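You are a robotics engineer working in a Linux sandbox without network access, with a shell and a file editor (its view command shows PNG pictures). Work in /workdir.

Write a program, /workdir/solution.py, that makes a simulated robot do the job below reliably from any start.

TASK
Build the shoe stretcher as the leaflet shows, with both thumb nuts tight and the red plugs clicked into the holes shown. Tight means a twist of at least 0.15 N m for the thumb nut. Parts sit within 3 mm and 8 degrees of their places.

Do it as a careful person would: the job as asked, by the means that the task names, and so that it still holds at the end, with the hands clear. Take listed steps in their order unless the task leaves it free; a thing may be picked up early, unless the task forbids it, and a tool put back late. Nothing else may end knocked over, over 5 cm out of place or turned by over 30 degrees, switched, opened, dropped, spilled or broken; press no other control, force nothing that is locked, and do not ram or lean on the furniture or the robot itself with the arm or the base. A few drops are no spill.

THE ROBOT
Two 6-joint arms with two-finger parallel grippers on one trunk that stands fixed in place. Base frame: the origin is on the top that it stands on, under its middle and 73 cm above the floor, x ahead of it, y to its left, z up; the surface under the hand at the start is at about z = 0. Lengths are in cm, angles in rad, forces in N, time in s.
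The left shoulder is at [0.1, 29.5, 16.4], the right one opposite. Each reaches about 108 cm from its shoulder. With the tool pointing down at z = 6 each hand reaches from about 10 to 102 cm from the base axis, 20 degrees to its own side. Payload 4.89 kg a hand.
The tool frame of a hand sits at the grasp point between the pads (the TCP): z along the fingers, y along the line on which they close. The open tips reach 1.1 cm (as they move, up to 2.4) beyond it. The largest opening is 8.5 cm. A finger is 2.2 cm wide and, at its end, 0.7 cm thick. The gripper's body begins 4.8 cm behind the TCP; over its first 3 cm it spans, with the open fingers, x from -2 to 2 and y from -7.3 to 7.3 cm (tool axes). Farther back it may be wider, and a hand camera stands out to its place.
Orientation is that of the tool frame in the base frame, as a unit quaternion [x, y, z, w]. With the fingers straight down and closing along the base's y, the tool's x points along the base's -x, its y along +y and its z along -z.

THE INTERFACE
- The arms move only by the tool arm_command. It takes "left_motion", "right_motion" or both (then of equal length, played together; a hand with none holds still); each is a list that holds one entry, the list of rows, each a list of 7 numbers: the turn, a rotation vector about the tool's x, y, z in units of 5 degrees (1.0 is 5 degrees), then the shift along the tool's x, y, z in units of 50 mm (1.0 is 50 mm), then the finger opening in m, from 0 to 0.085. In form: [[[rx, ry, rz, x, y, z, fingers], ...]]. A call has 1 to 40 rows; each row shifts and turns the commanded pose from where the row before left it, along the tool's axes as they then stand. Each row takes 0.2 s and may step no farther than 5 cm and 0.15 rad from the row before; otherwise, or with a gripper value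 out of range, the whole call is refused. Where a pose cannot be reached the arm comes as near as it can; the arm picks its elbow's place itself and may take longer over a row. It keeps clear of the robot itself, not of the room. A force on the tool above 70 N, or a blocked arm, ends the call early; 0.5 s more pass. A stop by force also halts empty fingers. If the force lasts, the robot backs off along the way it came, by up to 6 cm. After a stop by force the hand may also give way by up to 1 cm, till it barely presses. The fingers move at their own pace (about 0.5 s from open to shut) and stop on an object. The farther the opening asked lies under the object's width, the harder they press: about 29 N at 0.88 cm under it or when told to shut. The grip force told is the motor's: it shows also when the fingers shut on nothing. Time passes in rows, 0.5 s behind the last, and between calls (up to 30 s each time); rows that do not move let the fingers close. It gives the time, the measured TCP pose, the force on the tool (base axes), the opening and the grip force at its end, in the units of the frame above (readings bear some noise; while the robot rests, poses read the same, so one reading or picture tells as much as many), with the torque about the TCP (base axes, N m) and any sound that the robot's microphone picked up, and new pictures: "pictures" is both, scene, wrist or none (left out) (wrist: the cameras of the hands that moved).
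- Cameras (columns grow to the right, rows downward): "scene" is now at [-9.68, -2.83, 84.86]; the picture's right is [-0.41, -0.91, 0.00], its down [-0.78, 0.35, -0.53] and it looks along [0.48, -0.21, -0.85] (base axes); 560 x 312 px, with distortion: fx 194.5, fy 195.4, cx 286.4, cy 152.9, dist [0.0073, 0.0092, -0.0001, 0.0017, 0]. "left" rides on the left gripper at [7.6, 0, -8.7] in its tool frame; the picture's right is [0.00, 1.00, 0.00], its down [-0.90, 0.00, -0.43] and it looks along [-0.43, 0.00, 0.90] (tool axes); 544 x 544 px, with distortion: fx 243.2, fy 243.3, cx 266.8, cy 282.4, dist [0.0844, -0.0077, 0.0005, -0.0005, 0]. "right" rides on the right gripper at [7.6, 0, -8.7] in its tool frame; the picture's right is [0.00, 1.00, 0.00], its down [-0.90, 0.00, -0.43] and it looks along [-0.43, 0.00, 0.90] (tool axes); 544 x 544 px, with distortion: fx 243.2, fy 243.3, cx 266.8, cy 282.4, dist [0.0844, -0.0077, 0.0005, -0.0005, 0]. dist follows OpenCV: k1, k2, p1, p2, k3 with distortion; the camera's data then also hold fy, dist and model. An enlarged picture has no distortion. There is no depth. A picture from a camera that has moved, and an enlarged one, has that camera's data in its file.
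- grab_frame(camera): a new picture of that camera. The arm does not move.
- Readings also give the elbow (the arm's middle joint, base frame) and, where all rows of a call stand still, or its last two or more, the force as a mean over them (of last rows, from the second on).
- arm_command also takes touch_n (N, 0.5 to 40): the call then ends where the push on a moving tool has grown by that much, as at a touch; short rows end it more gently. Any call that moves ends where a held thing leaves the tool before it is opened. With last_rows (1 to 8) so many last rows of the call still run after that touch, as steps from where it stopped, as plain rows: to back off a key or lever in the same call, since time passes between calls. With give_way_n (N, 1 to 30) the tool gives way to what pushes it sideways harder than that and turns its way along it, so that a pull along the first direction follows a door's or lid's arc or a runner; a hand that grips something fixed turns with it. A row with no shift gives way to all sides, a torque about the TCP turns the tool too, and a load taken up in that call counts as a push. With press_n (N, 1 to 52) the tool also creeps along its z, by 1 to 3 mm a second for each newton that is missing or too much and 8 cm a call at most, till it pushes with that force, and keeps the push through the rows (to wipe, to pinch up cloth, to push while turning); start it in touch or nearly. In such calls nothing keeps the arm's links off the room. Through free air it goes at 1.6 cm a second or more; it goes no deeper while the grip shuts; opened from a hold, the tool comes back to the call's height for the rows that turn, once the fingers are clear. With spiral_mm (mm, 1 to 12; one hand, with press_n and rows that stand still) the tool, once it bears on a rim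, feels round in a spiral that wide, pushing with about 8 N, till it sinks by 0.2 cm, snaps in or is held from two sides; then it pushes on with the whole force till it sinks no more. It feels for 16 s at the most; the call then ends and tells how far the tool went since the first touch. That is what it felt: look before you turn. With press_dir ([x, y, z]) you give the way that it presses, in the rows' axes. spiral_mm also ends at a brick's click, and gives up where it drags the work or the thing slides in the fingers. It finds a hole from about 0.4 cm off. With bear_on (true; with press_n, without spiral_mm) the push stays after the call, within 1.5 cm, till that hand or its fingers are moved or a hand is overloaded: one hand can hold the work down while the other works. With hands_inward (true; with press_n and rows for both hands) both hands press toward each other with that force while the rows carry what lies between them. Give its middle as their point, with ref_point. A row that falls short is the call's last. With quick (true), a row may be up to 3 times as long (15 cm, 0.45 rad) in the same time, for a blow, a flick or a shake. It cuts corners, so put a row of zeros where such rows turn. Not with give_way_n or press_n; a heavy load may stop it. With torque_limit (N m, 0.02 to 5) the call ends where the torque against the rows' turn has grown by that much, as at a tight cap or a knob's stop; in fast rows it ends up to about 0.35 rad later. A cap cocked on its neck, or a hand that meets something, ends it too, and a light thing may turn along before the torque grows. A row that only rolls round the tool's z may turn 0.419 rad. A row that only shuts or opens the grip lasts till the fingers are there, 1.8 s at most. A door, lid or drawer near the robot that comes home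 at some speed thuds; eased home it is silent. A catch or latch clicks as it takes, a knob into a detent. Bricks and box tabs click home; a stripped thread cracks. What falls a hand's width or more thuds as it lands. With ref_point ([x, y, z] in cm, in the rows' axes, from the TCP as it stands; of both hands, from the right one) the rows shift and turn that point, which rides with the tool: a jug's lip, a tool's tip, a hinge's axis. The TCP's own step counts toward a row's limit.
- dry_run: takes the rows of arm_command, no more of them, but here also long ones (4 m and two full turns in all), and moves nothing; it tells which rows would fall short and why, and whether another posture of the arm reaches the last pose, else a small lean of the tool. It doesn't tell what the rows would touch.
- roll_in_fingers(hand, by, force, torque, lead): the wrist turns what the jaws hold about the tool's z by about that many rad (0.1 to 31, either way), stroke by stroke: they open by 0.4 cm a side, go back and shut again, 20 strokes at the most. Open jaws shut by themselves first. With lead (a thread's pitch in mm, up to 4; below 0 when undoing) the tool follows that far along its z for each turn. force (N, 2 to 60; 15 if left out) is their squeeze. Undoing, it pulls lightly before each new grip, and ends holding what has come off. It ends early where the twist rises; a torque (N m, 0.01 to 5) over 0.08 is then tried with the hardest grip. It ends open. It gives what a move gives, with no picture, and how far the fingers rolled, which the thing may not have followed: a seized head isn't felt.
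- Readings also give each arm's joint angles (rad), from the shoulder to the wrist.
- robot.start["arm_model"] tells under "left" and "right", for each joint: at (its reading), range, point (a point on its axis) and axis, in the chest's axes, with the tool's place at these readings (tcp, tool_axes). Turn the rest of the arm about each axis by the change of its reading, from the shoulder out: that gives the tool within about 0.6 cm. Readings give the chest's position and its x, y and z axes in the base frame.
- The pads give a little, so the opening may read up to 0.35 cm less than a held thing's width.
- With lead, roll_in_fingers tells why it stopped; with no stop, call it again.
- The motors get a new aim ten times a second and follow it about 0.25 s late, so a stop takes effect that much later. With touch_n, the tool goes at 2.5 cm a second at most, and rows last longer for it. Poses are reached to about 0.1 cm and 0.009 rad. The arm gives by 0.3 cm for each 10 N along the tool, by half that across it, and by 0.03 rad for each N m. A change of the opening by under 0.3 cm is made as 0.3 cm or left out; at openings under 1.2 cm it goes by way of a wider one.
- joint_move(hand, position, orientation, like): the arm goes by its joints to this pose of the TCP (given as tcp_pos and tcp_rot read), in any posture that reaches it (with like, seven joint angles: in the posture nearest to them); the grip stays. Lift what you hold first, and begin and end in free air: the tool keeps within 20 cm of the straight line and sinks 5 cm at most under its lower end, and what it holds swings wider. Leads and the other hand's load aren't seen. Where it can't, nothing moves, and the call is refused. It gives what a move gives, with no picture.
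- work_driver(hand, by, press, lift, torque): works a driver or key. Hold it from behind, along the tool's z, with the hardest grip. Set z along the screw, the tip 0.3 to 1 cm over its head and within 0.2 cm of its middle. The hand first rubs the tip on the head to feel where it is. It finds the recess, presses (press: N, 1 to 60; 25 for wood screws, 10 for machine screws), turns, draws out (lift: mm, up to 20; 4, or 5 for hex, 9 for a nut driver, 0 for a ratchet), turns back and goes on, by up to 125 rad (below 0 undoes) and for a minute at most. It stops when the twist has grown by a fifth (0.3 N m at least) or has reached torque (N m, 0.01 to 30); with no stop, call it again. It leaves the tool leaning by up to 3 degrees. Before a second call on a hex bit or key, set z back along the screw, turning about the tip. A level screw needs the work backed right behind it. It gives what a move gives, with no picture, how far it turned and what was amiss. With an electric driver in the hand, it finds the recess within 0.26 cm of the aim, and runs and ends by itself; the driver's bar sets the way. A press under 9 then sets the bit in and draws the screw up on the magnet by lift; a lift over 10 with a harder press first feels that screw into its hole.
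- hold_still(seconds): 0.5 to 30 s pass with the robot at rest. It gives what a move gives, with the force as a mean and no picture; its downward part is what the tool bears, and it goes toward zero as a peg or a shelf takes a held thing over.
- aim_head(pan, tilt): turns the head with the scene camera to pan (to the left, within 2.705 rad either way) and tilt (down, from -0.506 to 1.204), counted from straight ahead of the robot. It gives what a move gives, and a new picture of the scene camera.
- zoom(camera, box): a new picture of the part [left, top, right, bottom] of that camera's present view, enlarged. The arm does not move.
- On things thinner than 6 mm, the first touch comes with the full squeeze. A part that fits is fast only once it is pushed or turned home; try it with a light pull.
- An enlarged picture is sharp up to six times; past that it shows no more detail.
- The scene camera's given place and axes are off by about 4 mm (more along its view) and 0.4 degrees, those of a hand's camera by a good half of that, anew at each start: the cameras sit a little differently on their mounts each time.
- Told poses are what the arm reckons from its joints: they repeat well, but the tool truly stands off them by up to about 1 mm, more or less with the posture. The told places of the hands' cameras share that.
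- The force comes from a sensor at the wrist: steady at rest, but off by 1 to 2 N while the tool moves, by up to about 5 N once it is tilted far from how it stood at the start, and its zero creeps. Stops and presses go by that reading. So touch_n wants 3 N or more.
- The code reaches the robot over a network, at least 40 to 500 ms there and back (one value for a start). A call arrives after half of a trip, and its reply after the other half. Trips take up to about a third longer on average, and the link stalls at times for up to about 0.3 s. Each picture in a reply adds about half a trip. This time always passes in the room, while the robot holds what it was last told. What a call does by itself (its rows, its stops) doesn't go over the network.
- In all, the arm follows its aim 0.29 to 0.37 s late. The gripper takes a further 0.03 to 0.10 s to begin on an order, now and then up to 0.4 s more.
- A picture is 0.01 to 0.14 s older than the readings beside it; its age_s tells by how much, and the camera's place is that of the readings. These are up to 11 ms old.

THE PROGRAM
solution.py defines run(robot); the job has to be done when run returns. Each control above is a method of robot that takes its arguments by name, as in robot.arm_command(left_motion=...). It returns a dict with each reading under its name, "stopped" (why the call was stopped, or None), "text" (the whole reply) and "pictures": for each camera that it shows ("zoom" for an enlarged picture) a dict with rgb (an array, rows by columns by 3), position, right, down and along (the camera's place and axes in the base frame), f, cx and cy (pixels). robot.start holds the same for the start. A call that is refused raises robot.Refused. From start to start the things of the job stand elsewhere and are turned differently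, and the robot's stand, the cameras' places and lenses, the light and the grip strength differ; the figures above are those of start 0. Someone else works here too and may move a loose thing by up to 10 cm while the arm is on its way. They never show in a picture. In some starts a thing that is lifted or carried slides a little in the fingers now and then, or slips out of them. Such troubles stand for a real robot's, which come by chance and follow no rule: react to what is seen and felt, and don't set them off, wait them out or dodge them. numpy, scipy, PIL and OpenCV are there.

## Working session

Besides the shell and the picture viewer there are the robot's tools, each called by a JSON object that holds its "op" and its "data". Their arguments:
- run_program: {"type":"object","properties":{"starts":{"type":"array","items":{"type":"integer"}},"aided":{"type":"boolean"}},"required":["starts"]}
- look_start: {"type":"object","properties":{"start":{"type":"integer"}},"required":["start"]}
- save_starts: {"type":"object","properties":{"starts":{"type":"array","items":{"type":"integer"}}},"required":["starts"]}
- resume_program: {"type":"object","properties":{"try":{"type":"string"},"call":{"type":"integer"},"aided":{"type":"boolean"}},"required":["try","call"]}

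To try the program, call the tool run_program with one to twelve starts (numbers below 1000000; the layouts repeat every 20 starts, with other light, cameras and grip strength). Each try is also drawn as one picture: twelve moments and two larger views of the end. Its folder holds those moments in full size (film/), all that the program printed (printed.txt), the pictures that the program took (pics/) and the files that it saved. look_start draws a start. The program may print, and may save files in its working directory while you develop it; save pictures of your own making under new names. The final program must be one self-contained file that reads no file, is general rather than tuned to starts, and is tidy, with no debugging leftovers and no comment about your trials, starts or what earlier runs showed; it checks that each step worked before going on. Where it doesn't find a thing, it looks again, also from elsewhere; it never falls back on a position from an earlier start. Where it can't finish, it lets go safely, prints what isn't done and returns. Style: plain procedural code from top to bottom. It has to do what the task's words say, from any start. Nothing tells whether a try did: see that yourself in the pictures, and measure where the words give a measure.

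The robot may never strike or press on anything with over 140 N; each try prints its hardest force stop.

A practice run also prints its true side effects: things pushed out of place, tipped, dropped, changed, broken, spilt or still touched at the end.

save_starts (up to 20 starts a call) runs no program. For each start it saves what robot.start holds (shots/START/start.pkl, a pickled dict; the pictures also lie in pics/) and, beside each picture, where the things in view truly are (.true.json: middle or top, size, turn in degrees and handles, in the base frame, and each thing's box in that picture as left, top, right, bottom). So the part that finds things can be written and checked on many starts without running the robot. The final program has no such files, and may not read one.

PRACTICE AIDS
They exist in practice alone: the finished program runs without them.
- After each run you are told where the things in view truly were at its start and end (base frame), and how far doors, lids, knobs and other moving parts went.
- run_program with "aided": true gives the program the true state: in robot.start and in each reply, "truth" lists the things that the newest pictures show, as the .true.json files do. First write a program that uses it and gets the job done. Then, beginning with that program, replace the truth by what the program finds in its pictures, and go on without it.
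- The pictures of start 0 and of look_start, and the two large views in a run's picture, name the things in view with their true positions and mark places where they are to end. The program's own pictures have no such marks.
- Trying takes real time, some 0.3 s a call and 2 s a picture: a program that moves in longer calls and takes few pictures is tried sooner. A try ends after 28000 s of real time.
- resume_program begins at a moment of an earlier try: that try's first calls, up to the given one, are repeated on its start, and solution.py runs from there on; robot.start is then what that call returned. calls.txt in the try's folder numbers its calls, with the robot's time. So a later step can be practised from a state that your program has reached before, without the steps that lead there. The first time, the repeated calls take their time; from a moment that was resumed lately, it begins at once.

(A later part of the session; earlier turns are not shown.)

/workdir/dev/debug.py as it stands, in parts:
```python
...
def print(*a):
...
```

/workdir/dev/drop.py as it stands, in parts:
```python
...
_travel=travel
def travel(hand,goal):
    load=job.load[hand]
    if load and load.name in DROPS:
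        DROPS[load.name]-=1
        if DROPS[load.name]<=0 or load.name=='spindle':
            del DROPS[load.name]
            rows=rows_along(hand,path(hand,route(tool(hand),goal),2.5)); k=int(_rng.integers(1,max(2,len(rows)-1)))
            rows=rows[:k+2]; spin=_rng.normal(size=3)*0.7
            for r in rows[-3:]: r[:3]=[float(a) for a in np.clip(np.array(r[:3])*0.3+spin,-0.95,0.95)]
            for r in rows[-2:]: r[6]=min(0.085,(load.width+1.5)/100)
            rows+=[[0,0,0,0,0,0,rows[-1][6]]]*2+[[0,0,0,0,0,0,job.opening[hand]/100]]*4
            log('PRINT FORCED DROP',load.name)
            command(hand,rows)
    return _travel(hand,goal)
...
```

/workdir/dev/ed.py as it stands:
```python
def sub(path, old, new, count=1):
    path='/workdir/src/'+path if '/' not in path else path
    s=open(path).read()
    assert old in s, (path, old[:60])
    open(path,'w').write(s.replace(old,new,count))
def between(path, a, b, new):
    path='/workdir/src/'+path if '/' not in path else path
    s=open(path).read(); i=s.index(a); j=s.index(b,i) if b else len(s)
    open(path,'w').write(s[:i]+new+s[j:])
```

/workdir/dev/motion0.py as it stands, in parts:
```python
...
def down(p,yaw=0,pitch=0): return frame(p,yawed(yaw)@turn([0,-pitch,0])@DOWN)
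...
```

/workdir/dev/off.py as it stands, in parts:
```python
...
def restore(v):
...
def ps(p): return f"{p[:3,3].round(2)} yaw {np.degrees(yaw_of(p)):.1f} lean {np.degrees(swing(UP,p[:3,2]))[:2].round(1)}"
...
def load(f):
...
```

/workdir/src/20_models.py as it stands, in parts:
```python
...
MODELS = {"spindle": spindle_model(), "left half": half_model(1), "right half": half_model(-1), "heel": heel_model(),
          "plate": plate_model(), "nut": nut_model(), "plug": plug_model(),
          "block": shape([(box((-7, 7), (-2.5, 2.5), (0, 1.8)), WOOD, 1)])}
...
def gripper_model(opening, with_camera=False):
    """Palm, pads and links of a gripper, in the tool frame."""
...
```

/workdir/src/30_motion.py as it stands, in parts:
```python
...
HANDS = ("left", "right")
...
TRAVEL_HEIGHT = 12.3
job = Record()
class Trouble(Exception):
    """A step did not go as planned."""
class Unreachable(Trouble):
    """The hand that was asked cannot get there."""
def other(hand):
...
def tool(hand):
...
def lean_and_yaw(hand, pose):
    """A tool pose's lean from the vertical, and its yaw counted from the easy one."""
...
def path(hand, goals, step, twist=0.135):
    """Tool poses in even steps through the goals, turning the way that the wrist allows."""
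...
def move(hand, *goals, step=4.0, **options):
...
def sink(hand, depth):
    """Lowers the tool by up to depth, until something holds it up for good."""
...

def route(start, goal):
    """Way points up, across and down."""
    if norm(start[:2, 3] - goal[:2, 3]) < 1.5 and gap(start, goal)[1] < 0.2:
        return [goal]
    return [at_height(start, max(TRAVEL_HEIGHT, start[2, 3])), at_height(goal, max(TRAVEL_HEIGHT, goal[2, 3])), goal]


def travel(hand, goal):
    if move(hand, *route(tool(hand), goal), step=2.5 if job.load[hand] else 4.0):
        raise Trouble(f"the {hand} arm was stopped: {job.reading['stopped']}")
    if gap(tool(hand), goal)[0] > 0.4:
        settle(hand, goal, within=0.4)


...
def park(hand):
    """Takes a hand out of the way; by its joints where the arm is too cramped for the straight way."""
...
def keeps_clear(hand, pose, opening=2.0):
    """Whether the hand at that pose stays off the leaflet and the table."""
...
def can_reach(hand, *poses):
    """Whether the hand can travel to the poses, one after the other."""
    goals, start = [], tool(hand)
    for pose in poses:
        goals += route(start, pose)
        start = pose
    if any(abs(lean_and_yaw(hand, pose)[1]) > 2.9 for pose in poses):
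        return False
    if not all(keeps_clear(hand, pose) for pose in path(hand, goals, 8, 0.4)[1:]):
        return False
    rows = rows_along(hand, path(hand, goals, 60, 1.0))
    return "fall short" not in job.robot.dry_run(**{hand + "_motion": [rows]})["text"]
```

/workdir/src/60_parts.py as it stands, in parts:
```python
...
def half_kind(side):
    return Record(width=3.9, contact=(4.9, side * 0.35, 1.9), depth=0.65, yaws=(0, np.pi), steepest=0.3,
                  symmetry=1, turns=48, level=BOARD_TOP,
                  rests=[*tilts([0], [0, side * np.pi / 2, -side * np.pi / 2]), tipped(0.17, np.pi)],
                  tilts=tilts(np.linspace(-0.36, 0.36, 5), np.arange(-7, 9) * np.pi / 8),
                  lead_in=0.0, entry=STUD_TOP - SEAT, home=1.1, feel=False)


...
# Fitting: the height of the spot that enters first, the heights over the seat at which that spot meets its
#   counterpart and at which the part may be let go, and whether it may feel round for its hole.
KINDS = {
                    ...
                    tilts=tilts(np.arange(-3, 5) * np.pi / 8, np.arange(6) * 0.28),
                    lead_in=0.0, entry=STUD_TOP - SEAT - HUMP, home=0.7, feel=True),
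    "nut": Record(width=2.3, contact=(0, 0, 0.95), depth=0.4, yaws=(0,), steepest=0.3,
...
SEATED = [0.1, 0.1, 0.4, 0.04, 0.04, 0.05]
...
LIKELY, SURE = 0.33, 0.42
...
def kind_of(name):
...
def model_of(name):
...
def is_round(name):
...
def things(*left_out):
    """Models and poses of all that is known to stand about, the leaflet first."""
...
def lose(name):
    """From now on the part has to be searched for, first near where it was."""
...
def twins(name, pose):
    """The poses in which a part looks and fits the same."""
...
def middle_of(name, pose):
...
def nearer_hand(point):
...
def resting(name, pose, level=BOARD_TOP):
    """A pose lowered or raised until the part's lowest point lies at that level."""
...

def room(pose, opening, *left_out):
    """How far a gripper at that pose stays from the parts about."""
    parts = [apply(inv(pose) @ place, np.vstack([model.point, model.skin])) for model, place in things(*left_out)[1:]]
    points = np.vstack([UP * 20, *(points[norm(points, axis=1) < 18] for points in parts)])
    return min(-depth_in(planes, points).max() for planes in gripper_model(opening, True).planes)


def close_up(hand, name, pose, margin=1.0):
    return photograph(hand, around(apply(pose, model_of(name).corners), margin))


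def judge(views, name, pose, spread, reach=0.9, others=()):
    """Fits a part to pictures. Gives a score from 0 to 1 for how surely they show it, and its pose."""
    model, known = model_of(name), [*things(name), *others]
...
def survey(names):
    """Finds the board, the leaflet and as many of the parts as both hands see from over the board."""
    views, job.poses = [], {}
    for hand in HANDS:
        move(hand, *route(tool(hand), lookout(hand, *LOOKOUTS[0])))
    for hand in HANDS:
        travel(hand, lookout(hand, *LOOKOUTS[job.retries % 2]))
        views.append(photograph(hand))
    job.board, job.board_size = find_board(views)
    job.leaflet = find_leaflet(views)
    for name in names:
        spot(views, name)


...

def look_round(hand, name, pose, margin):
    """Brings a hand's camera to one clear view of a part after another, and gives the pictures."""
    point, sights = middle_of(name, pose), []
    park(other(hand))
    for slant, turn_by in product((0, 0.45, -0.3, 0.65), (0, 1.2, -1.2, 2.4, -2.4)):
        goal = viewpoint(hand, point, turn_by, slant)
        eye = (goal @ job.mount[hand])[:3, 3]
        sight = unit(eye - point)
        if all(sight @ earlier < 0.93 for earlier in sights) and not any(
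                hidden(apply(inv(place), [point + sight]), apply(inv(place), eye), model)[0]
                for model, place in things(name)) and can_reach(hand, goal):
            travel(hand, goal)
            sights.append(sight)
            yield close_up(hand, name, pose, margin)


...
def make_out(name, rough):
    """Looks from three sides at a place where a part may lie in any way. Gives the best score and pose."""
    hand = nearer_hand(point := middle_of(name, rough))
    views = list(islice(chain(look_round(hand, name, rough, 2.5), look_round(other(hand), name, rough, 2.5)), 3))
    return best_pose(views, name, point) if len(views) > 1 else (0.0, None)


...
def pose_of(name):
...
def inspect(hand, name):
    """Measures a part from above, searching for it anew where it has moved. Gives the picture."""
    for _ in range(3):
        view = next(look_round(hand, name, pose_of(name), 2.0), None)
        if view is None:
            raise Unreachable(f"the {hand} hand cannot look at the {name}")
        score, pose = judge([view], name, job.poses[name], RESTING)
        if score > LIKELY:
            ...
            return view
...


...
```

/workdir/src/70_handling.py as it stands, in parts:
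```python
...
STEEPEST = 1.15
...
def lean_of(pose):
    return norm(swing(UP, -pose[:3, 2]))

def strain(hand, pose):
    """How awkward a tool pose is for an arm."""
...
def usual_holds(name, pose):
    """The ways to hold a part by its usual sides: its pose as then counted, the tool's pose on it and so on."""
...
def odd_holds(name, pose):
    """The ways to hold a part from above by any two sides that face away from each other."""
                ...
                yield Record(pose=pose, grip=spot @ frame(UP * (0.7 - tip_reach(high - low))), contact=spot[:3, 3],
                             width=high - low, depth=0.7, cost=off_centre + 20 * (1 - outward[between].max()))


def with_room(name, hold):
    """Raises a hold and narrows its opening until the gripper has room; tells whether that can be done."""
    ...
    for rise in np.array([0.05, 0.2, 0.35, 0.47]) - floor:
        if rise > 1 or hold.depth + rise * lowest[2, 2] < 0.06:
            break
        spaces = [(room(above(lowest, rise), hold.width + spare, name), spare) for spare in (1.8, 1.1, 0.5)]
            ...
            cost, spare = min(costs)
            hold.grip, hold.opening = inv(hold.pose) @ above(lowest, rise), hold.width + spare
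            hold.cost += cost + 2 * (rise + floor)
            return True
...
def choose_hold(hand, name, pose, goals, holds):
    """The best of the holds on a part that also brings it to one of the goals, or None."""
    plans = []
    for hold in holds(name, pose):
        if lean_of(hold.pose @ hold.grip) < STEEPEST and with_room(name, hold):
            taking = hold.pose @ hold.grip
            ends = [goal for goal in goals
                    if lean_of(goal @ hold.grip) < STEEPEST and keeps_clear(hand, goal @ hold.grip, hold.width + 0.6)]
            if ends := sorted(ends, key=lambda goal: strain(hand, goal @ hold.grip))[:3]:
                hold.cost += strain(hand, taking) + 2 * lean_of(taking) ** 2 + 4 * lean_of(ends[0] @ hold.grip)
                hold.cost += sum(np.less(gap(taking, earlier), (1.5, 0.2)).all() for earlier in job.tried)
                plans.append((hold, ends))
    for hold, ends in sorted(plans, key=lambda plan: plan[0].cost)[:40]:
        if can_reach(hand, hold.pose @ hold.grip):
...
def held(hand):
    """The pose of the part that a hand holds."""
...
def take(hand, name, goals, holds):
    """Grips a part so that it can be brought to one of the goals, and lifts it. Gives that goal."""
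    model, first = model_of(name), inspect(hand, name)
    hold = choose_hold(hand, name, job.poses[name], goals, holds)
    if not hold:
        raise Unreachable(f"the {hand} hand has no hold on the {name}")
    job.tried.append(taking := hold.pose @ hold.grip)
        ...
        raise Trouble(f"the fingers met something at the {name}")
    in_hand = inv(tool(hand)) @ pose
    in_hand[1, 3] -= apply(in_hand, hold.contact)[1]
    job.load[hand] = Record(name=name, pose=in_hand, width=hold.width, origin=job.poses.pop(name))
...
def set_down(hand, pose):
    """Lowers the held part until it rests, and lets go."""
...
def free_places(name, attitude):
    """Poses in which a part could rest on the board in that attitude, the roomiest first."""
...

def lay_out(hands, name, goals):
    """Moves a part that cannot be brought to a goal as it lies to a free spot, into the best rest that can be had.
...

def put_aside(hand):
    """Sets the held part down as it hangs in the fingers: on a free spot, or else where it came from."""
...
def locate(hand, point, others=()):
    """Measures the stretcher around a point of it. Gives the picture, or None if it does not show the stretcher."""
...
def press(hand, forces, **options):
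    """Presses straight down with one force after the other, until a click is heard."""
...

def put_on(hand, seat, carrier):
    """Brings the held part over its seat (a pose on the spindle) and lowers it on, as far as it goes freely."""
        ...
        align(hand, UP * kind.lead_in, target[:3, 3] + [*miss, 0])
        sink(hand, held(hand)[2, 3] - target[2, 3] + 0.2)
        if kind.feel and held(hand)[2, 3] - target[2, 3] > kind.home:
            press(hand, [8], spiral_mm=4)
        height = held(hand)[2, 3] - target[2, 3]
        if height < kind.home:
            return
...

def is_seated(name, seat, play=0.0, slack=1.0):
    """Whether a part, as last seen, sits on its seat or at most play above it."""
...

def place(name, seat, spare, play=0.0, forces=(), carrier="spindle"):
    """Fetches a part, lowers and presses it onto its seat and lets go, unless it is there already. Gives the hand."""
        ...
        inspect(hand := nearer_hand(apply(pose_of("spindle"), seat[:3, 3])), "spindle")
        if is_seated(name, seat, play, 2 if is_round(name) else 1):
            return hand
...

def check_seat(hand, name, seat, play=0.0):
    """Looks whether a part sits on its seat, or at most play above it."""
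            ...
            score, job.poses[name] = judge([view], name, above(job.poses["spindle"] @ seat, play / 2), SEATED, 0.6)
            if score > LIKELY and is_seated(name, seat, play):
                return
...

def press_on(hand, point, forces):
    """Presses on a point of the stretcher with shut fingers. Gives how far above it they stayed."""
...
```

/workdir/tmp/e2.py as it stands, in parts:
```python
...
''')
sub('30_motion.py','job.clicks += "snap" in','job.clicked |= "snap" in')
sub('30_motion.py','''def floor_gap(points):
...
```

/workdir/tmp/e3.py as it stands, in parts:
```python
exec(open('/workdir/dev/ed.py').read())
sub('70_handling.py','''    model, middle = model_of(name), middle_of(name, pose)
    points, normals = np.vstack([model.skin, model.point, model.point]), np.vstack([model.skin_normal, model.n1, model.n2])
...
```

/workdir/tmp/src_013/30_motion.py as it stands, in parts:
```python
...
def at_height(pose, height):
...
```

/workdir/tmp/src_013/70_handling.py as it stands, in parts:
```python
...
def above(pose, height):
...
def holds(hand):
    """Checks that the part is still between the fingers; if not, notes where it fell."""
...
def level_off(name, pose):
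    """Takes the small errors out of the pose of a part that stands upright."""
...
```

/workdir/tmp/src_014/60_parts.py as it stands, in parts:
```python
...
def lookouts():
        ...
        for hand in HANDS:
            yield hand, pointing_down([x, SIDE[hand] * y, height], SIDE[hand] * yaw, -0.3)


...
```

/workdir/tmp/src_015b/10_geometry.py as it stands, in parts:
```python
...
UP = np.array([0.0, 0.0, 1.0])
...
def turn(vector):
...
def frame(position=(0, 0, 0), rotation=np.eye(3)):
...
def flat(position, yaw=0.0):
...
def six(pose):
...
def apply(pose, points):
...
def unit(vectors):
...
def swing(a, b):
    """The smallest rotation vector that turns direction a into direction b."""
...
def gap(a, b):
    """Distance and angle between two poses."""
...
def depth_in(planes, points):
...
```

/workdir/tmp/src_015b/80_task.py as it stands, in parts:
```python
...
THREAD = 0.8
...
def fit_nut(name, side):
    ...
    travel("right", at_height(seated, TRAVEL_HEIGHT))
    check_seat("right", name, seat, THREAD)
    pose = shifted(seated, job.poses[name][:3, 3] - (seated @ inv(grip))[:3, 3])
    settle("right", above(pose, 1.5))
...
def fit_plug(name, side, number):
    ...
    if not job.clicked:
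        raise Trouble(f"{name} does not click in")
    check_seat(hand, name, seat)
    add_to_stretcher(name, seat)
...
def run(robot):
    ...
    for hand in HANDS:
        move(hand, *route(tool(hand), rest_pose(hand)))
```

{"op": "resume_program", "data": {"try": "016_start300", "call": 410, "aided": true}}

```text
start 300: the program ran to its end; ended at 791 s after 76 calls; force stops 0; side effects: stretcher board is still touched; stretcher link is still touched; picture: runs/017_start300/film.png
truly, at the start (base frame, cm): stretcher spindle middle [26.6, -12.7, 4.0], turned -176.0 degrees; left wooden toe half middle [29.8, 15.9, 3.1], turned -86.0 degrees; right wooden toe half middle [20.2, -22.7, 3.1], turned 169.0 degrees; brass hinge plate middle [42.5, -3.0, 1.9], turned -90.0 degrees; wooden heel block middle [45.3, -14.3, 3.1], turned 77.0 degrees; thumb nut middle [35.0, 0.1, 1.7], turned -29.0 degrees; thumb nut middle [37.4, 18.6, 1.7], turned 167.0 degrees; red bunion plug middle [40.5, -34.4, 3.0], turned -90.0 degrees; red bunion plug middle [40.5, -39.0, 3.0], turned -90.0 degrees; red bunion plug middle [40.5, -43.6, 3.0], turned -90.0 degrees; stretcher leaflet middle [60.9, -19.4, 13.3], turned -91.0 degrees; drilled plug block middle [40.5, -39.0, 1.9], turned -90.0 degrees; blue work board middle [34.5, -13.0, 0.9], turned -90.0 degrees
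truly, at the end (base frame, cm): stretcher spindle middle [27.8, -5.1, 4.0], turned -69.0 degrees; left wooden toe half middle [33.6, -13.9, 3.5], turned -69.0 degrees; right wooden toe half middle [29.0, -15.5, 3.5], turned -70.0 degrees; brass hinge plate middle [36.9, 8.3, 1.2], turned 40.0 degrees; wooden heel block middle [45.3, -14.3, 3.1], turned 77.0 degrees; thumb nut middle [35.0, 0.1, 1.7], turned -29.0 degrees; red bunion plug middle [40.5, -34.4, 3.0], turned -90.0 degrees; red bunion plug middle [40.5, -39.0, 3.0], turned -90.0 degrees; red bunion plug middle [40.5, -43.6, 3.0], turned -90.0 degrees; blue work board middle [34.5, -13.0, 0.9], turned -90.0 degrees; drilled plug block middle [40.5, -39.0, 1.9], turned -90.0 degrees; stretcher leaflet middle [60.9, -19.4, 13.3], turned -91.0 degrees
.4, 0.7] w 3.6 g 0.1 stopped in row 3 (left hand): the force on the too
   shut [36.7   8.46  3.37] F [-3.1, 1.8, 10.9] w 2.81 g 37.8 
   lifted [36.7   8.48  4.56] F [-0.3, 0.1, -0.8] w 2.81 g 37.6 
  plate [36.7, 8.5, 2.3] -51.0 0
   down [36.69  8.47  3.37] F [-0.4, -0.8, 0.8] w 2.81 g 37.7 stopped in row 3 (left hand): the force on the too
touch, plain wide
  plate [36.7, 8.5, 1.2] -51.0 0
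   sunk [36.7   8.48  3.18] F [-0.9, 0.0, 0.7] w 4.6 g 0.0 stopped in row 3 (left hand): the force on the too
   shut [36.75  8.45  3.37] F [-0.4, -1.2, 6.7] w 2.81 g 37.6 
   lifted [36.73  8.49  4.74] F [-0.3, -0.4, -1.7] w 2.81 g 38.0 
  plate [36.8, 8.5, 2.5] -51.0 0
   down [36.74  8.53  3.39] F [-0.6, 0.9, 0.9] w 2.81 g 38.2 stopped in row 3 (left hand): the force on the too
touch, press 20
  plate [36.8, 8.5, 1.2] -51.0 0
   sunk [36.88  8.49  3.32] F [0.0, 0.0, 0.8] w 3.6 g 0.0 stopped in row 3 (left hand): the force on the too
   shut [36.89  8.46  3.36] F [-3.2, 2.5, 21.5] w 2.81 g 38.0 
   lifted [36.8   8.47  4.07] F [-0.6, -0.3, -0.8] w 2.81 g 37.6 
  plate [36.8, 8.4, 1.9] -51.0 1
   down [36.81  8.49  3.38] F [-0.9, -0.2, 0.8] w 2.81 g 37.5 stopped in row 3 (left hand): the force on the too
pitched
  plate [36.8, 8.4, 1.2] -51.0 0
   sunk [36.1   7.83  3.57] F [-0.7, 0.1, 0.2] w 3.6 g 0.0 stopped in row 3 (left hand): the force on the too
   shut [36.08  7.8   3.61] F [-0.1, 0.0, 2.9] w 2.81 g 37.9 
   lifted [36.08  7.82  5.05] F [-0.4, 0.7, -1.7] w 2.81 g 38.2 
  plate [36.8, 8.4, 2.6] -50.0 0
   down [36.13  7.82  3.65] F [-0.2, 0.2, 0.7] w 2.81 g 37.3 stopped in row 3 (left hand): the force on the too
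lengthwise
  plate [36.9, 8.4, 1.2] -50.0 0
   sunk [36.84  8.36  2.5 ] F [-0.7, -0.2, 1.4] w 7.48 g 0.1 stopped in row 3 (left hand): the force on the too
   shut [36.92  8.36  2.75] F [-1.4, 0.2, 8.1] w 6.6 g 37.6 
   lifted [36.92  8.36  3.99] F [-0.6, 0.1, -2.0] w 6.6 g 37.7 
  plate [36.9, 8.4, 2.4] -50.0 0
   down [36.91  8.36  2.79] F [-0.6, 0.2, 0.2] w 6.6 g 37.7 stopped in row 4 (left hand): the force on the too
touch, back
  plate [36.9, 8.4, 5.4] -50.0 0
   sunk [36.84  8.39  2.83] F [-0.1, 0.1, -0.1] w 6.6 g 38.1 
   back [36.87  8.4   2.91] F [-1.0, 0.4, -0.4] w 6.6 g 37.4 
   shut [36.86  8.4   2.91] F [-0.9, 0.3, -0.4] w 6.6 g 37.6 
   lifted [36.89  8.37  4.44] F [-0.2, 0.2, -1.9] w 6.6 g 37.5 
  plate [36.9, 8.3, 2.8] 40.0 0
   down [36.9   8.39  2.76] F [-0.8, 0.1, 0.7] w 6.6 g 37.7 stopped in row 14 (left hand): the force on the to
```

```bash
cd /workdir && head -14 runs/017_start300/printed.txt; ls runs | tail -3; wc -l src/*.py | tail -1
```

```text
touch, plain
  plate [36.7, 8.6, 1.2] -51.0 0
   sunk [36.67  8.57  3.31] F [-0.5, -0.1, 1.1] w 3.55 g 0.3 stopped in row 3 (left hand): the force on the too
   shut [36.66  8.56  3.39] F [-0.1, 0.1, 2.1] w 2.81 g 37.7 
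   lifted [36.67  8.58  4.83] F [-0.5, 0.1, -0.6] w 2.81 g 38.4 
  plate [36.7, 8.5, 2.6] -51.0 0
   down [36.67  8.59  3.4 ] F [0.1, -0.5, 0.7] w 2.81 g 38.3 stopped in row 3 (left hand): the force on the too
touch, press 10
  plate [36.7, 8.5, 1.2] -51.0 0
   sunk [36.67  8.49  3.31] F [0.2, -0.4, 0.7] w 3.6 g 0.1 stopped in row 3 (left hand): the force on the too
   shut [36.7   8.46  3.37] F [-3.1, 1.8, 10.9] w 2.81 g 37.8 
   lifted [36.7   8.48  4.56] F [-0.3, 0.1, -0.8] w 2.81 g 37.6 
  plate [36.7, 8.5, 2.3] -51.0 0
   down [36.69  8.47  3.37] F [-0.4, -0.8, 0.8] w 2.81 g 37.7 stopped in row 3 (left hand): the force on the too
016_start310
016_start311
017_start300
 1740 total
```

```bash
cd /workdir && for n in 967 1046 1125 1202; do sed -n ${n}p runs/016_start303/log.txt | cut -c1-170; done; cat > tmp/k1.py <<'E'
exec(open('/workdir/dev/off.py').read())
v=load('/workdir/runs/016_start303/v176.pkl'); restore(v)
print(ps(job.board),job.board_size)
for n,p in job.poses.items(): print(n,ps(p))
t=v.tool.copy(); t[:3,3]=[16.0,5.25,3.21]
print(t.round(2))
print('room',room(t,7.0,'heel'),'with heel',room(t,7.0))
g=gripper_model(7.0,True)
for (pts,_,_),pl in zip(g.solids,g.planes):
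    w=apply(t,pts); k=w[:,2].argmin()
    ds_=[( -depth_in(pl,apply(inv(t)@place,np.vstack([m.point,m.skin]))).max()) for m,place in things()[1:]]
    print(w[k],np.round(ds_,2))
print([ (t_['name'],t_['centre'],t_['size']) for t_ in v.truth])
E
OMP_NUM_THREADS=1 python tmp/k1.py
```

```text
   #855 t1445 L 10 {'touch_n': 6} [16.    5.25  3.21] y13.3 F[-2.2, 0.4, -0.5] T[-0.1, -0.1, 0.13] w7.05 g0.1 stopped in row 9 (left hand): TOUCH
   #920 t1577 L 10 {'touch_n': 6} [15.97  5.27  3.08] y12.9 F[-1.5, 0.4, 0.2] T[-0.08, -0.13, 0.14] w7.05 g0.1 stopped in row 9 (left hand): TOUCH
   #985 t1709 L 9 {'touch_n': 6} [15.98  5.28  3.  ] y13.3 F[-2.7, -0.6, -0.3] T[0.01, -0.15, 0.05] w7.05 g0.1 stopped in row 8 (left hand): TOUCH
   #1050 t1825 L 10 {'touch_n': 6} [16.03  5.31  3.26] y12.4 F[-1.8, 0.5, -0.1] T[-0.09, -0.12, 0.14] w7.05 g0.0 stopped in row 9 (left hand): TOUCH
[34.3 -3.   0. ] yaw 0.0 lean [0. 0.] [14.1 37.2]
plug 1 [ 40.37 -33.65   2.8 ] yaw -1.5 lean [ 0. -0.]
plug 2 [ 40.38 -29.04   2.8 ] yaw 0.1 lean [0. 0.]
plug 3 [ 40.38 -24.38   2.8 ] yaw -0.1 lean [0. 0.]
block [ 40.32 -29.03   1.  ] yaw 90.1 lean [-0.  0.]
spindle [27.21 -1.98  1.  ] yaw -81.8 lean [ 0. -0.]
heel [15.09  5.06  4.13] yaw -167.1 lean [ 0. -0.]
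[[-0.68 -0.22 -0.7  16.  ]
 [-0.15  0.97 -0.16  5.25]
 [ 0.72 -0.   -0.7   3.21]
 [ 0.    0.    0.    1.  ]]
room 0.920595126131678 with heel 0.8757097250742687
[22.81 11.45  5.68] [38.03 33.53 28.99 26.97  1.48  5.77]
[19.71 10.73  5.66] [38.03 33.53 28.99 26.97  2.77  3.47]
[14.65  9.26  1.26] [46.03 41.53 36.99 34.97  5.23  0.88]
[14.94  9.93  1.95] [41.53 37.   32.42 30.99  2.86  0.93]
[16.38  1.74  1.29] [38.31 33.81 29.27 27.25  3.05  0.92]
[16.87  1.55  1.99] [35.35 30.8  26.21 24.38  0.92  0.96]
[17.5   8.71 10.94] [39.53 35.03 30.49 28.47  5.41  5.27]
[('stretcher spindle', [26.7, 2.4, 4.0], [27.4, 6.2, 5.9]), ('left wooden toe half', [30.6, -7.4, 3.5], [15.6, 3.9, 4.2]), ('right wooden toe half', [25.6, -8.1, 3.5], [15.6, 3.9, 4.2]), ('brass hinge plate', [27.3, -2.0, 5.8], [2.8, 6.6, 0.3]), ('wooden heel block', [15.3, 5.0, 2.1], [5.2, 5.2, 4.1]), ('thumb nut', [25.2, -2.3, 7.2], [2.3, 2.3, 1.4]), ('thumb nut', [29.4, -1.7, 7.2], [2.3, 2.3, 1.4]), ('red bunion plug', [40.5, -24.4, 3.0], [1.7, 1.7, 2.2]), ('red bunion plug', [40.5, -29.0, 3.0], [1.7, 1.7, 2.2]), ('red bunion plug', [40.5, -33.6, 3.0], [1.7, 1.7, 2.2]), ('blue work board', [34.5, -3.0, 0.9], [76.0, 30.0, 1.7]), ('drilled plug block', [40.5, -29.0, 1.9], [14.0, 5.0, 1.8]), ('stretcher leaflet', [61.1, 6.7, 13.3], [42.0, 19.3, 26.5])]
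```

```bash
cd /workdir && rm -rf tmp/src_016 && cp -r src tmp/src_016 && cat > tmp/e4.py <<'E'
import sys; sys.path.insert(0,'/workdir/dev')
from ed import *
# --- passing height
between('30_motion.py','def route(start, goal):','def travel(', '''def passing_height(hand, pose):
    """The height at which the tool, turned as in that pose, passes over all parts with what it holds."""
    points = gripper_model(0, True).corners
    if load := job.load[hand]:
        points = np.vstack([points, apply(load.pose, model_of(load.name).corners)])
    tops = [apply(place, model_of(name).corners)[:, 2].max() for name, place in job.poses.items()]
    return max(TRAVEL_HEIGHT, max(tops, default=0) + 1.3 - (points @ pose[2, :3]).min())


def route(hand, start, goal):
    """Way points up, across and down."""
    if norm(start[:2, 3] - goal[:2, 3]) < 1.5 and gap(start, goal)[1] < 0.2:
        return [goal]
    height = max(passing_height(hand, start), passing_height(hand, goal))
    return [at_height(start, max(height, start[2, 3])), at_height(goal, max(height, goal[2, 3])), goal]


''')
sub('30_motion.py','*route(tool(hand), goal)','*route(hand, tool(hand), goal)')
sub('30_motion.py','goals += route(start, pose)','goals += route(hand, start, pose)')
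sub('60_parts.py','*route(tool(hand), lookout','*route(hand, tool(hand), lookout')
sub('80_task.py','*route(tool(hand), rest_pose','*route(hand, tool(hand), rest_pose')
sub('/workdir/dev/drop.py','route(tool(hand),goal)','route(hand,tool(hand),goal)')
# --- room
between('60_parts.py','def room(','def close_up(','''def room(pose, opening, *left_out):
    """How far a gripper at that pose stays from the parts about."""
    gripper, depths = gripper_model(opening, True), [-10.0]
    for model, place in things(*left_out)[1:]:
        points = apply(inv(pose) @ place, np.vstack([model.point, model.skin]))
        points, corners = points[norm(points, axis=1) < 18], apply(inv(place) @ pose, gripper.corners)
        if len(points):
            depths += [depth_in(planes, points).max() for planes in gripper.planes]
            depths += [depth_in(planes, corners).max() for planes in model.planes]
    return -max(depths)


''')
# --- look_round only moves
between('60_parts.py','def look_round(','    point, sights','''def look_round(hand, name, pose):
    """Brings a hand's camera to one clear view of a part after another; yields the hand at each."""
''')
sub('60_parts.py','            yield close_up(hand, name, pose, margin)\n','            yield hand\n')
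sub('60_parts.py','''    hand = nearer_hand(point := middle_of(name, rough))
    views = list(islice(chain(look_round(hand, name, rough, 2.5), look_round(other(hand), name, rough, 2.5)), 3))
''','''    nearer = nearer_hand(point := middle_of(name, rough))
    stops = chain(look_round(nearer, name, rough), look_round(other(nearer), name, rough))
    views = [close_up(hand, name, rough, 2.5) for hand in islice(stops, 3)]
''')
sub('60_parts.py','''        view = next(look_round(hand, name, pose_of(name), 2.0), None)
        if view is None:
            raise Unreachable(f"the {hand} hand cannot look at the {name}")
''','''        if not next(look_round(hand, name, pose_of(name)), None):
            raise Unreachable(f"the {hand} hand cannot look at the {name}")
        view = close_up(hand, name, job.poses[name], 2.0)
''')
# --- kinds
sub('60_parts.py','home=1.1, feel=False)','home=1.1, swerve=side * 0.018)')
s=open('/workdir/src/60_parts.py').read().replace('feel=True','swerve=0'); open('/workdir/src/60_parts.py','w').write(s)
sub('60_parts.py','and whether it may feel round for its hole.','and by how much it is turned out to pass the brass wedge.')
# --- holds
sub('70_handling.py','    return norm(swing(UP, -pose[:3, 2]))','    return np.arccos(np.clip(-pose[2, 2], -1, 1))')
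sub('70_handling.py','cost=off_centre + 20 *','cost=0.5 + off_centre + 20 *')
sub('70_handling.py','def with_room(','''def all_holds(name, pose):
    return chain(usual_holds(name, pose), odd_holds(name, pose))


def with_room(''')
sub('70_handling.py','''        if rise > 1 or hold.depth + rise * lowest[2, 2] < 0.06:
''','''        depth = hold.depth + rise * lowest[2, 2]
        if rise > 1 or depth < 0.06:
''')
sub('70_handling.py','''            hold.grip, hold.opening = inv(hold.pose) @ above(lowest, rise), hold.width + spare
''','''            hold.grip, hold.opening, hold.depth = inv(hold.pose) @ above(lowest, rise), hold.width + spare, depth
''')
between('70_handling.py','''    for hold in holds(name, pose):
        if lean_of(hold.pose''','    for hold, ends in sorted(plans','''    for hold in holds(name, pose):
        ends = [goal for goal in goals if max(lean_of(hold.pose @ hold.grip), lean_of(goal @ hold.grip)) < STEEPEST]
        if ends and with_room(name, hold):
            taking, ends = hold.pose @ hold.grip, sorted(ends, key=lambda goal: strain(hand, goal @ hold.grip))
            clear = (goal for goal in ends if keeps_clear(hand, goal @ hold.grip, hold.width + 0.6))
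            if ends := list(islice(clear, 3)):
                hold.cost += strain(hand, taking) + 2 * lean_of(taking) ** 2 + 4 * lean_of(ends[0] @ hold.grip)
                hold.cost += 2 * sum(np.less(gap(taking, earlier), (1.5, 0.2)).all() for earlier in job.tried)
                plans.append((hold, ends))
''')
sub('70_handling.py','''    in_hand = inv(tool(hand)) @ pose
''','''    if hold.depth < 0.17:
        sink(hand, 0.5)
    in_hand = inv(tool(hand)) @ pose
''')
sub('70_handling.py','''    """Grips a part so that it can be brought to one of the goals, and lifts it. Gives that goal."""
''','''    """Grips a part so that it can be brought to one of the goals, and lifts it. Gives that goal.

    For a shallow hold the fingertips go down until they touch what the part lies on.
    """
''')
between('70_handling.py','def lay_out(','def put_aside(','''def lay_out(hands, name, goals, turn_over):
    """Moves a part to a free spot: much as it lies, or turned over into the best rest that can be had.

    It may be let go short of that rest, to tip into it.
    """
    pose = job.poses[name]
    for hand in hands:
        park(hand)
    swings = [swing(pose[:3, :3] @ rest[2, :3] + 1e-4, UP) for rest in kind_of(name).rests]
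    for tilt, short, hand in product(swings if turn_over else sorted(swings, key=norm), (0, 0.58), hands):
        attitude = frame(rotation=turn(unit(tilt) * max(0, norm(tilt) - short)) @ pose[:3, :3])
        places = list(free_places(name, attitude))
        if choose_hold(hand, name, pose, places, all_holds):
            handy = (place for place in places[:24] if choose_hold(hand, name, place, goals, fitting_holds))
            for choice in filter(None, [list(islice(handy, 10)), places]):
                with suppress(Unreachable):
                    set_down(hand, take(hand, name, choice, all_holds))
                    return lose(name)
    raise Trouble(f"neither hand can take the {name}")


def pick_up(name, goals):
    """Takes a part with whichever hand can bring it to one of the goals, laying it out first if need be."""
    for turn_over in (False, True, True, True, True):
        hands = [nearer := nearer_hand(middle_of(name, pose_of(name))), other(nearer)]
        for hand in hands:
            with suppress(Unreachable):
                take(hand, name, goals, fitting_holds)
                return hand
        lay_out(hands, name, goals, turn_over)
    raise Trouble(f"the {name} does not come to lie well")


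''')
# --- easing down
sub('70_handling.py','def put_on(','''def ease_down(hand, target):
    """Lowers the held part to a pose; held up, it is turned out or feels for its hole. Gives the height that is left."""
    kind = kind_of(job.load[hand].name)

    def height():
        return held(hand)[2, 3] - target[2, 3]

    sink(hand, height() + 0.2)
    if height() > kind.home and not kind.swerve:
        press(hand, [8], spiral_mm=4)
    for _ in range(3):
        if kind.swerve and kind.home < height() < kind.entry / 2:
            move(hand, above(held(hand), 0.3) @ flat([0, 0, 0], kind.swerve) @ inv(job.load[hand].pose))
            sink(hand, height() + 0.2)
    return height()


def put_on(''')
between('70_handling.py','        sink(hand, held(hand)[2, 3] - target[2, 3] + 0.2)\n        if kind.feel','        if height < kind.home','        height = ease_down(hand, target)\n')
# --- seats
between('70_handling.py','def is_seated(','def place(','''def is_seated(name, seat, play):
    """Whether a part, as last seen, sits on its seat or at most play above it."""
    pose = pose_of(name)
    pose = inv(pose_of("spindle") @ seat) @ pose
    x, y, z = middle_of(name, pose) - model_of(name).middle
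    if is_round(name):
        straight = norm(swing(UP, pose[:3, 2])) < 0.2
    else:
        straight = min(norm(six(twin)[3:]) for twin in twins(name, pose)) < 0.1
    return straight and np.hypot(x, y) < 0.45 and -0.4 < z < play + 0.3


''')
sub('70_handling.py','is_seated(name, seat, play, 2 if is_round(name) else 1)','is_seated(name, seat, play)')
between('70_handling.py','def check_seat(','def press_on(','''def shows_seated(hand, name, seat, play):
    """Whether a picture from where the hand is shows a part on its seat, or at most play above it."""
    job.poses[name] = above(job.poses["spindle"] @ seat, play / 2)
    view = locate(hand, middle_of(name, seat))
    if not view:
        return False
    score, job.poses[name] = judge([view], name, above(job.poses["spindle"] @ seat, play / 2), SEATED, 0.6)
    return score > LIKELY and is_seated(name, seat, play)


def check_seat(hand, name, seat, play=0.0):
    """Looks whether a part sits on its seat; where it does not seem to, again from other sides."""
    if not shows_seated(hand, name, seat, play):
        inspect(hand, "spindle")
        stops = islice(look_round(hand, name, job.poses["spindle"] @ seat), 3)
        if not any(shows_seated(hand, name, seat, play) for _ in stops):
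            raise Trouble(f"the {name} does not sit in its place")


''')
sub('80_task.py','''    check_seat("right", name, seat, THREAD)
    pose = shifted''','''    if not shows_seated("right", name, seat, THREAD):
        raise Trouble(f"{name} is not to be seen on its stud")
    pose = shifted''')
sub('80_task.py','''        raise Trouble(f"{name} does not click in")
    check_seat(hand, name, seat)''','''        raise Trouble(f"{name} does not click in")
    check_seat(hand, name, seat, play / 2)''')
E
python tmp/e4.py && ./mk.sh && cat tmp/g1.py
```

```text
1790 solution.py
# holds for parts in each of their rests, alone on the board, geometry only
exec(open('/workdir/dev/off.py').read())
v=load('/workdir/runs/015_start221/v100.pkl'); restore(v)
def can_reach(hand,*poses): return all(keeps_clear(hand,p) and abs(lean_and_yaw(hand,p)[1])<2.9 for p in poses)
job.stretcher=MODELS['spindle']
for name in ['spindle','left half']:
    kind=kind_of(name)
    for k,start in enumerate(kind.rests):
      for yaw in (0.3,2.0):
        job.poses={'block':flat([45,25,1])}
        pose=level_off(name,resting(name,flat([32,0,0],yaw)@start@frame(-model_of(name).middle))); t0=time.time(); res=None
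        for j,rest in enumerate(kind.rests):
            tilt = swing(pose[:3, :3] @ rest[2, :3]+1e-4, UP)
            for (holds, short), hand in product([(usual_holds, 0), (odd_holds, 0), (odd_holds, 0.58)], HANDS):
                attitude = frame(rotation=turn(unit(tilt) * max(0, norm(tilt) - short)) @ pose[:3, :3])
                places = list(free_places(name, attitude))
                h=choose_hold(hand,name,pose,places,holds)
                if h: res=f'-> rest {j} {holds.__name__} {short} {hand} w {h.width:.1f} lean {lean_of(h.pose@h.grip):.2f} goal lean {lean_of(h.goal@h.grip):.2f} cost {h.cost:.1f}'; break
            if res: break
        print(name,'rest',k,res,'odd',len(list(odd_holds(name,pose))),f'{time.time()-t0:.0f}s',flush=True)
```

```bash
cd /workdir && python - <<'E'
import sys; sys.path.insert(0,'/workdir/dev')
from ed import *
sub('70_handling.py','                    return lose(name)\n','                    lose(name)\n                    return\n')
E
cat > tmp/g2.py <<'E'
exec(open('/workdir/dev/off.py').read())
v=load('/workdir/runs/015_start221/v100.pkl'); restore(v)
def can_reach(hand,*poses): return all(keeps_clear(hand,p) and abs(lean_and_yaw(hand,p)[1])<2.9 for p in poses)
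job.stretcher=MODELS['spindle']
for name in sys.argv[1:]:
    kind=kind_of(name)
    for k,start in enumerate(kind.rests):
      for over in (False,True):
        job.poses={'block':flat([45,25,1])}
        pose=level_off(name,resting(name,flat([32,0,0],0.3+k)@start@frame(-model_of(name).middle))); t0=time.time(); res=None
        sw=[swing(pose[:3, :3] @ rest[2, :3] + 1e-4, UP) for rest in kind.rests]
        for tilt,short,hand in product(sw if over else sorted(sw,key=norm),(0,0.58),HANDS):
            attitude = frame(rotation=turn(unit(tilt) * max(0, norm(tilt) - short)) @ pose[:3, :3])
            places = list(free_places(name, attitude))
            h=choose_hold(hand,name,pose,places,all_holds)
            if h: res=f'-> rest {[i for i,s in enumerate(sw) if s is tilt]} {"usual" if hasattr(h,"pitch") else "odd"} {short} {hand} w {h.width:.1f} depth {h.depth:.2f} lean {lean_of(h.pose@h.grip):.2f} goal lean {lean_of(h.goal@h.grip):.2f} cost {h.cost:.1f}'; break
        print(name,'rest',k,over,res,f'{time.time()-t0:.0f}s',flush=True)
E
(OMP_NUM_THREADS=1 python tmp/g2.py spindle 'left half' plate heel > tmp/o0.txt 2>&1 & OMP_NUM_THREADS=1 python tmp/g2.py 'nut 1' 'plug 1' > tmp/o1.txt 2>&1; wait); cat tmp/o0.txt tmp/o1.txt
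```

```text
spindle rest 0 False -> rest [0] usual 0 left w 0.7 depth 0.96 lean 0.00 goal lean 0.00 cost 0.2 1s
spindle rest 0 True -> rest [0] usual 0 left w 0.7 depth 0.96 lean 0.00 goal lean 0.00 cost 0.2 1s
spindle rest 1 False -> rest [1] odd 0 left w 2.0 depth 0.70 lean 0.00 goal lean 0.00 cost 1.0 1s
spindle rest 1 True -> rest [0] odd 0.58 left w 2.0 depth 0.70 lean 0.00 goal lean 0.87 cost 4.5 2s
spindle rest 2 False -> rest [2] odd 0 left w 2.1 depth 0.70 lean 0.00 goal lean 0.00 cost 0.9 1s
spindle rest 2 True -> rest [0] odd 0.58 left w 2.1 depth 0.70 lean 0.00 goal lean 0.87 cost 4.4 2s
left half rest 0 False -> rest [0] usual 0 left w 3.9 depth 0.65 lean 0.00 goal lean 0.00 cost 0.2 0s
left half rest 0 True -> rest [0] usual 0 left w 3.9 depth 0.65 lean 0.00 goal lean 0.00 cost 0.2 0s
left half rest 1 False -> rest [1] odd 0 left w 2.6 depth 0.70 lean 0.00 goal lean 0.00 cost 1.5 0s
left half rest 1 True -> rest [0] odd 0.58 left w 2.6 depth 0.70 lean 0.00 goal lean 0.99 cost 5.4 0s
left half rest 2 False -> rest [2] odd 0 left w 3.0 depth 0.70 lean 0.00 goal lean 0.00 cost 1.3 0s
left half rest 2 True -> rest [0] odd 0.58 left w 3.0 depth 0.70 lean 0.00 goal lean 0.99 cost 5.3 0s
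left half rest 3 False -> rest [3] odd 0 left w 4.1 depth 0.70 lean 0.00 goal lean 0.00 cost 0.9 0s
left half rest 3 True -> rest [1] odd 0.58 left w 4.1 depth 0.70 lean 0.00 goal lean 0.99 cost 4.9 1s
plate rest 0 False -> rest [0] usual 0 left w 2.8 depth 0.10 lean 0.00 goal lean 0.00 cost 0.1 0s
plate rest 0 True -> rest [0] usual 0 left w 2.8 depth 0.10 lean 0.00 goal lean 0.00 cost 0.1 0s
heel rest 0 False -> rest [0] usual 0 left w 5.2 depth 0.80 lean 0.00 goal lean 0.00 cost 0.2 2s
heel rest 0 True -> rest [0] usual 0 left w 5.2 depth 0.80 lean 0.00 goal lean 0.00 cost 0.2 2s
heel rest 1 False -> rest [1] usual 0 left w 5.2 depth 1.15 lean 0.01 goal lean 0.01 cost 0.6 1s
heel rest 1 True -> rest [0] usual 0 left w 5.2 depth 1.05 lean 0.79 goal lean 0.78 cost 5.5 1s
heel rest 2 False -> rest [2] odd 0 left w 4.2 depth 0.70 lean 0.00 goal lean 0.00 cost 0.8 1s
heel rest 2 True -> rest [0] odd 0 left w 5.2 depth 0.70 lean 0.80 goal lean 0.77 cost 6.1 1s
heel rest 3 False -> rest [3] odd 0 left w 5.8 depth 0.70 lean 0.00 goal lean 0.00 cost 0.9 1s
heel rest 3 True -> rest [0] odd 0 left w 5.4 depth 0.70 lean 0.80 goal lean 0.78 cost 6.0 0s
heel rest 4 False -> rest [4] odd 0 left w 5.3 depth 0.70 lean 0.00 goal lean 0.00 cost 0.8 1s
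heel rest 4 True -> rest [1] usual 0 left w 5.2 depth 1.05 lean 0.80 goal lean 0.77 cost 5.5 2s
nut 1 rest 0 False -> rest [0] usual 0 left w 2.3 depth 0.40 lean 0.00 goal lean 0.00 cost 0.1 2s
nut 1 rest 0 True -> rest [0] usual 0 left w 2.3 depth 0.40 lean 0.00 goal lean 0.00 cost 0.1 2s
nut 1 rest 1 False -> rest [1] usual 0 left w 2.3 depth 0.65 lean 0.05 goal lean 0.05 cost 0.7 1s
nut 1 rest 1 True -> rest [0] usual 0 left w 2.3 depth 0.40 lean 0.73 goal lean 0.00 cost 1.8 1s
nut 1 rest 2 False -> rest [2] odd 0 left w 2.3 depth 0.70 lean 0.00 goal lean 0.00 cost 0.8 1s
nut 1 rest 2 True -> rest [0] usual 0 left w 2.3 depth 0.51 lean 0.79 goal lean 0.78 cost 5.1 1s
nut 1 rest 3 False -> rest [3] odd 0 left w 2.3 depth 0.61 lean 0.00 goal lean 0.00 cost 0.7 2s
nut 1 rest 3 True -> rest [1] usual 0.58 left w 2.3 depth 0.26 lean 1.06 goal lean 0.77 cost 6.6 4s
plug 1 rest 0 False -> rest [0] usual 0 left w 1.7 depth 0.58 lean 0.06 goal lean 0.06 cost 0.5 1s
plug 1 rest 0 True -> rest [0] usual 0 left w 1.7 depth 0.58 lean 0.06 goal lean 0.06 cost 0.5 1s
plug 1 rest 1 False -> rest [1] usual 0 left w 1.7 depth 0.63 lean 0.01 goal lean 0.01 cost 0.6 1s
plug 1 rest 1 True -> rest [0] usual 0 left w 1.7 depth 0.36 lean 0.53 goal lean 0.06 cost 1.6 2s
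plug 1 rest 2 False -> rest [2] odd 0 left w 1.7 depth 0.70 lean 0.00 goal lean 0.00 cost 0.7 1s
plug 1 rest 2 True -> rest [0] odd 0 left w 1.7 depth 0.33 lean 0.80 goal lean 0.27 cost 3.8 1s
plug 1 rest 3 False -> rest [3] odd 0 left w 1.6 depth 0.70 lean 0.00 goal lean 0.00 cost 0.6 2s
plug 1 rest 3 True -> rest [0] usual 0.58 left w 1.7 depth 0.27 lean 0.80 goal lean 0.78 cost 5.1 2s
```

```bash
cd /workdir && python - <<'E'
import sys; sys.path.insert(0,'/workdir/dev')
from ed import *
sub('70_handling.py','''                             width=high - low, depth=0.7, cost=0.5 + off_centre + 20 * (1 - outward[between].max()))''',
'''                             width=high - low, depth=0.7,
                             cost=0.25 * (high - low) + off_centre + 20 * (1 - outward[between].max()))''')
between('70_handling.py','def lay_out(','def pick_up(','''def lay_out(hands, name, goals, turn_over):
    """Moves a part to a free spot: much as it lies, or turned over into the best rest that can be had.

    In an odd hold it may be let go short of that rest, to tip into it.
    """
    pose, ways = job.poses[name], [(all_holds, 0), (odd_holds, 0.58)]
    for hand in hands:
        park(hand)
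    swings = [swing(pose[:3, :3] @ rest[2, :3] + 1e-4, UP) for rest in kind_of(name).rests]
    for tilt, (holds, short), hand in product(swings if turn_over else sorted(swings, key=norm), ways, hands):
        attitude = frame(rotation=turn(unit(tilt) * max(0, norm(tilt) - short)) @ pose[:3, :3])
        places = list(free_places(name, attitude))
        if choose_hold(hand, name, pose, places, holds):
            handy = (place for place in places[:24] if choose_hold(hand, name, place, goals, fitting_holds))
            for choice in filter(None, [list(islice(handy, 10)), places]):
                with suppress(Unreachable):
                    set_down(hand, take(hand, name, choice, holds))
                    lose(name)
                    return
    raise Trouble(f"neither hand can take the {name}")


''')
E
sed -i 's/for tilt,short,hand in product(sw if over else sorted(sw,key=norm),(0,0.58),HANDS)/for tilt,(holds,short),hand in product(sw if over else sorted(sw,key=norm),[(all_holds,0),(odd_holds,0.58)],HANDS)/; s/places,all_holds)/places,holds)/' tmp/g2.py
(OMP_NUM_THREADS=1 python tmp/g2.py heel 'left half' > tmp/o0.txt 2>&1 & OMP_NUM_THREADS=1 python tmp/g2.py 'nut 1' 'plug 1' > tmp/o1.txt 2>&1; wait); cat tmp/o0.txt tmp/o1.txt | grep -v 'rest 0'; awk 'length>120{print FILENAME": "FNR": "length}' src/*.py
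```

```text
heel rest 1 False -> rest [1] usual 0 left w 5.2 depth 1.15 lean 0.01 goal lean 0.01 cost 0.6 1s
heel rest 1 True -> rest [0] usual 0 left w 5.2 depth 1.05 lean 0.79 goal lean 0.78 cost 5.5 1s
heel rest 2 False -> rest [2] odd 0 left w 4.2 depth 0.70 lean 0.00 goal lean 0.00 cost 1.4 1s
heel rest 2 True -> rest [0] odd 0 left w 5.2 depth 0.70 lean 0.80 goal lean 0.77 cost 6.9 0s
heel rest 3 False -> rest [3] odd 0 left w 4.2 depth 0.70 lean 0.00 goal lean 0.00 cost 1.6 1s
heel rest 3 True -> rest [0] odd 0 left w 5.4 depth 0.70 lean 0.80 goal lean 0.78 cost 6.9 0s
heel rest 4 False -> rest [4] odd 0 left w 5.3 depth 0.70 lean 0.00 goal lean 0.00 cost 1.6 1s
heel rest 4 True -> rest [1] usual 0 left w 5.2 depth 1.05 lean 0.80 goal lean 0.77 cost 5.5 2s
left half rest 1 False -> rest [1] odd 0 left w 2.6 depth 0.70 lean 0.00 goal lean 0.00 cost 1.6 0s
left half rest 1 True -> rest [0] odd 0.58 left w 2.6 depth 0.70 lean 0.00 goal lean 0.99 cost 5.6 0s
left half rest 2 False -> rest [2] odd 0 left w 3.0 depth 0.70 lean 0.00 goal lean 0.00 cost 1.6 0s
left half rest 2 True -> rest [0] odd 0.58 left w 3.0 depth 0.70 lean 0.00 goal lean 0.99 cost 5.5 0s
left half rest 3 False -> rest [3] odd 0 left w 4.1 depth 0.70 lean 0.00 goal lean 0.00 cost 1.5 0s
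left half rest 3 True -> rest [1] odd 0.58 left w 4.1 depth 0.70 lean 0.00 goal lean 0.99 cost 5.4 2s
nut 1 rest 1 False -> rest [1] usual 0 left w 2.3 depth 0.65 lean 0.05 goal lean 0.05 cost 0.7 1s
nut 1 rest 1 True -> rest [0] usual 0 left w 2.3 depth 0.40 lean 0.73 goal lean 0.00 cost 1.8 1s
nut 1 rest 2 False -> rest [2] odd 0 left w 1.5 depth 0.70 lean 0.00 goal lean 0.00 cost 0.8 1s
nut 1 rest 2 True -> rest [0] usual 0 left w 2.3 depth 0.51 lean 0.79 goal lean 0.78 cost 5.1 1s
nut 1 rest 3 False -> rest [3] odd 0 left w 2.3 depth 0.61 lean 0.00 goal lean 0.00 cost 0.7 2s
nut 1 rest 3 True -> rest [1] odd 0.58 left w 2.3 depth 0.13 lean 0.80 goal lean 1.04 cost 6.9 3s
plug 1 rest 1 False -> rest [1] usual 0 left w 1.7 depth 0.63 lean 0.01 goal lean 0.01 cost 0.6 1s
plug 1 rest 1 True -> rest [0] usual 0 left w 1.7 depth 0.36 lean 0.53 goal lean 0.06 cost 1.6 1s
plug 1 rest 2 False -> rest [2] odd 0 left w 1.7 depth 0.70 lean 0.00 goal lean 0.00 cost 0.7 1s
plug 1 rest 2 True -> rest [0] odd 0 left w 1.7 depth 0.33 lean 0.80 goal lean 0.27 cost 3.7 1s
plug 1 rest 3 False -> rest [3] odd 0 left w 1.6 depth 0.70 lean 0.00 goal lean 0.00 cost 0.5 2s
plug 1 rest 3 True -> rest [0] odd 0.58 left w 1.7 depth 0.16 lean 0.80 goal lean 0.79 cost 6.6 2s
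src/40_fitting.py: 40: 121
src/50_search.py: 36: 122
src/50_search.py: 93: 123
src/70_handling.py: 294: 121
```

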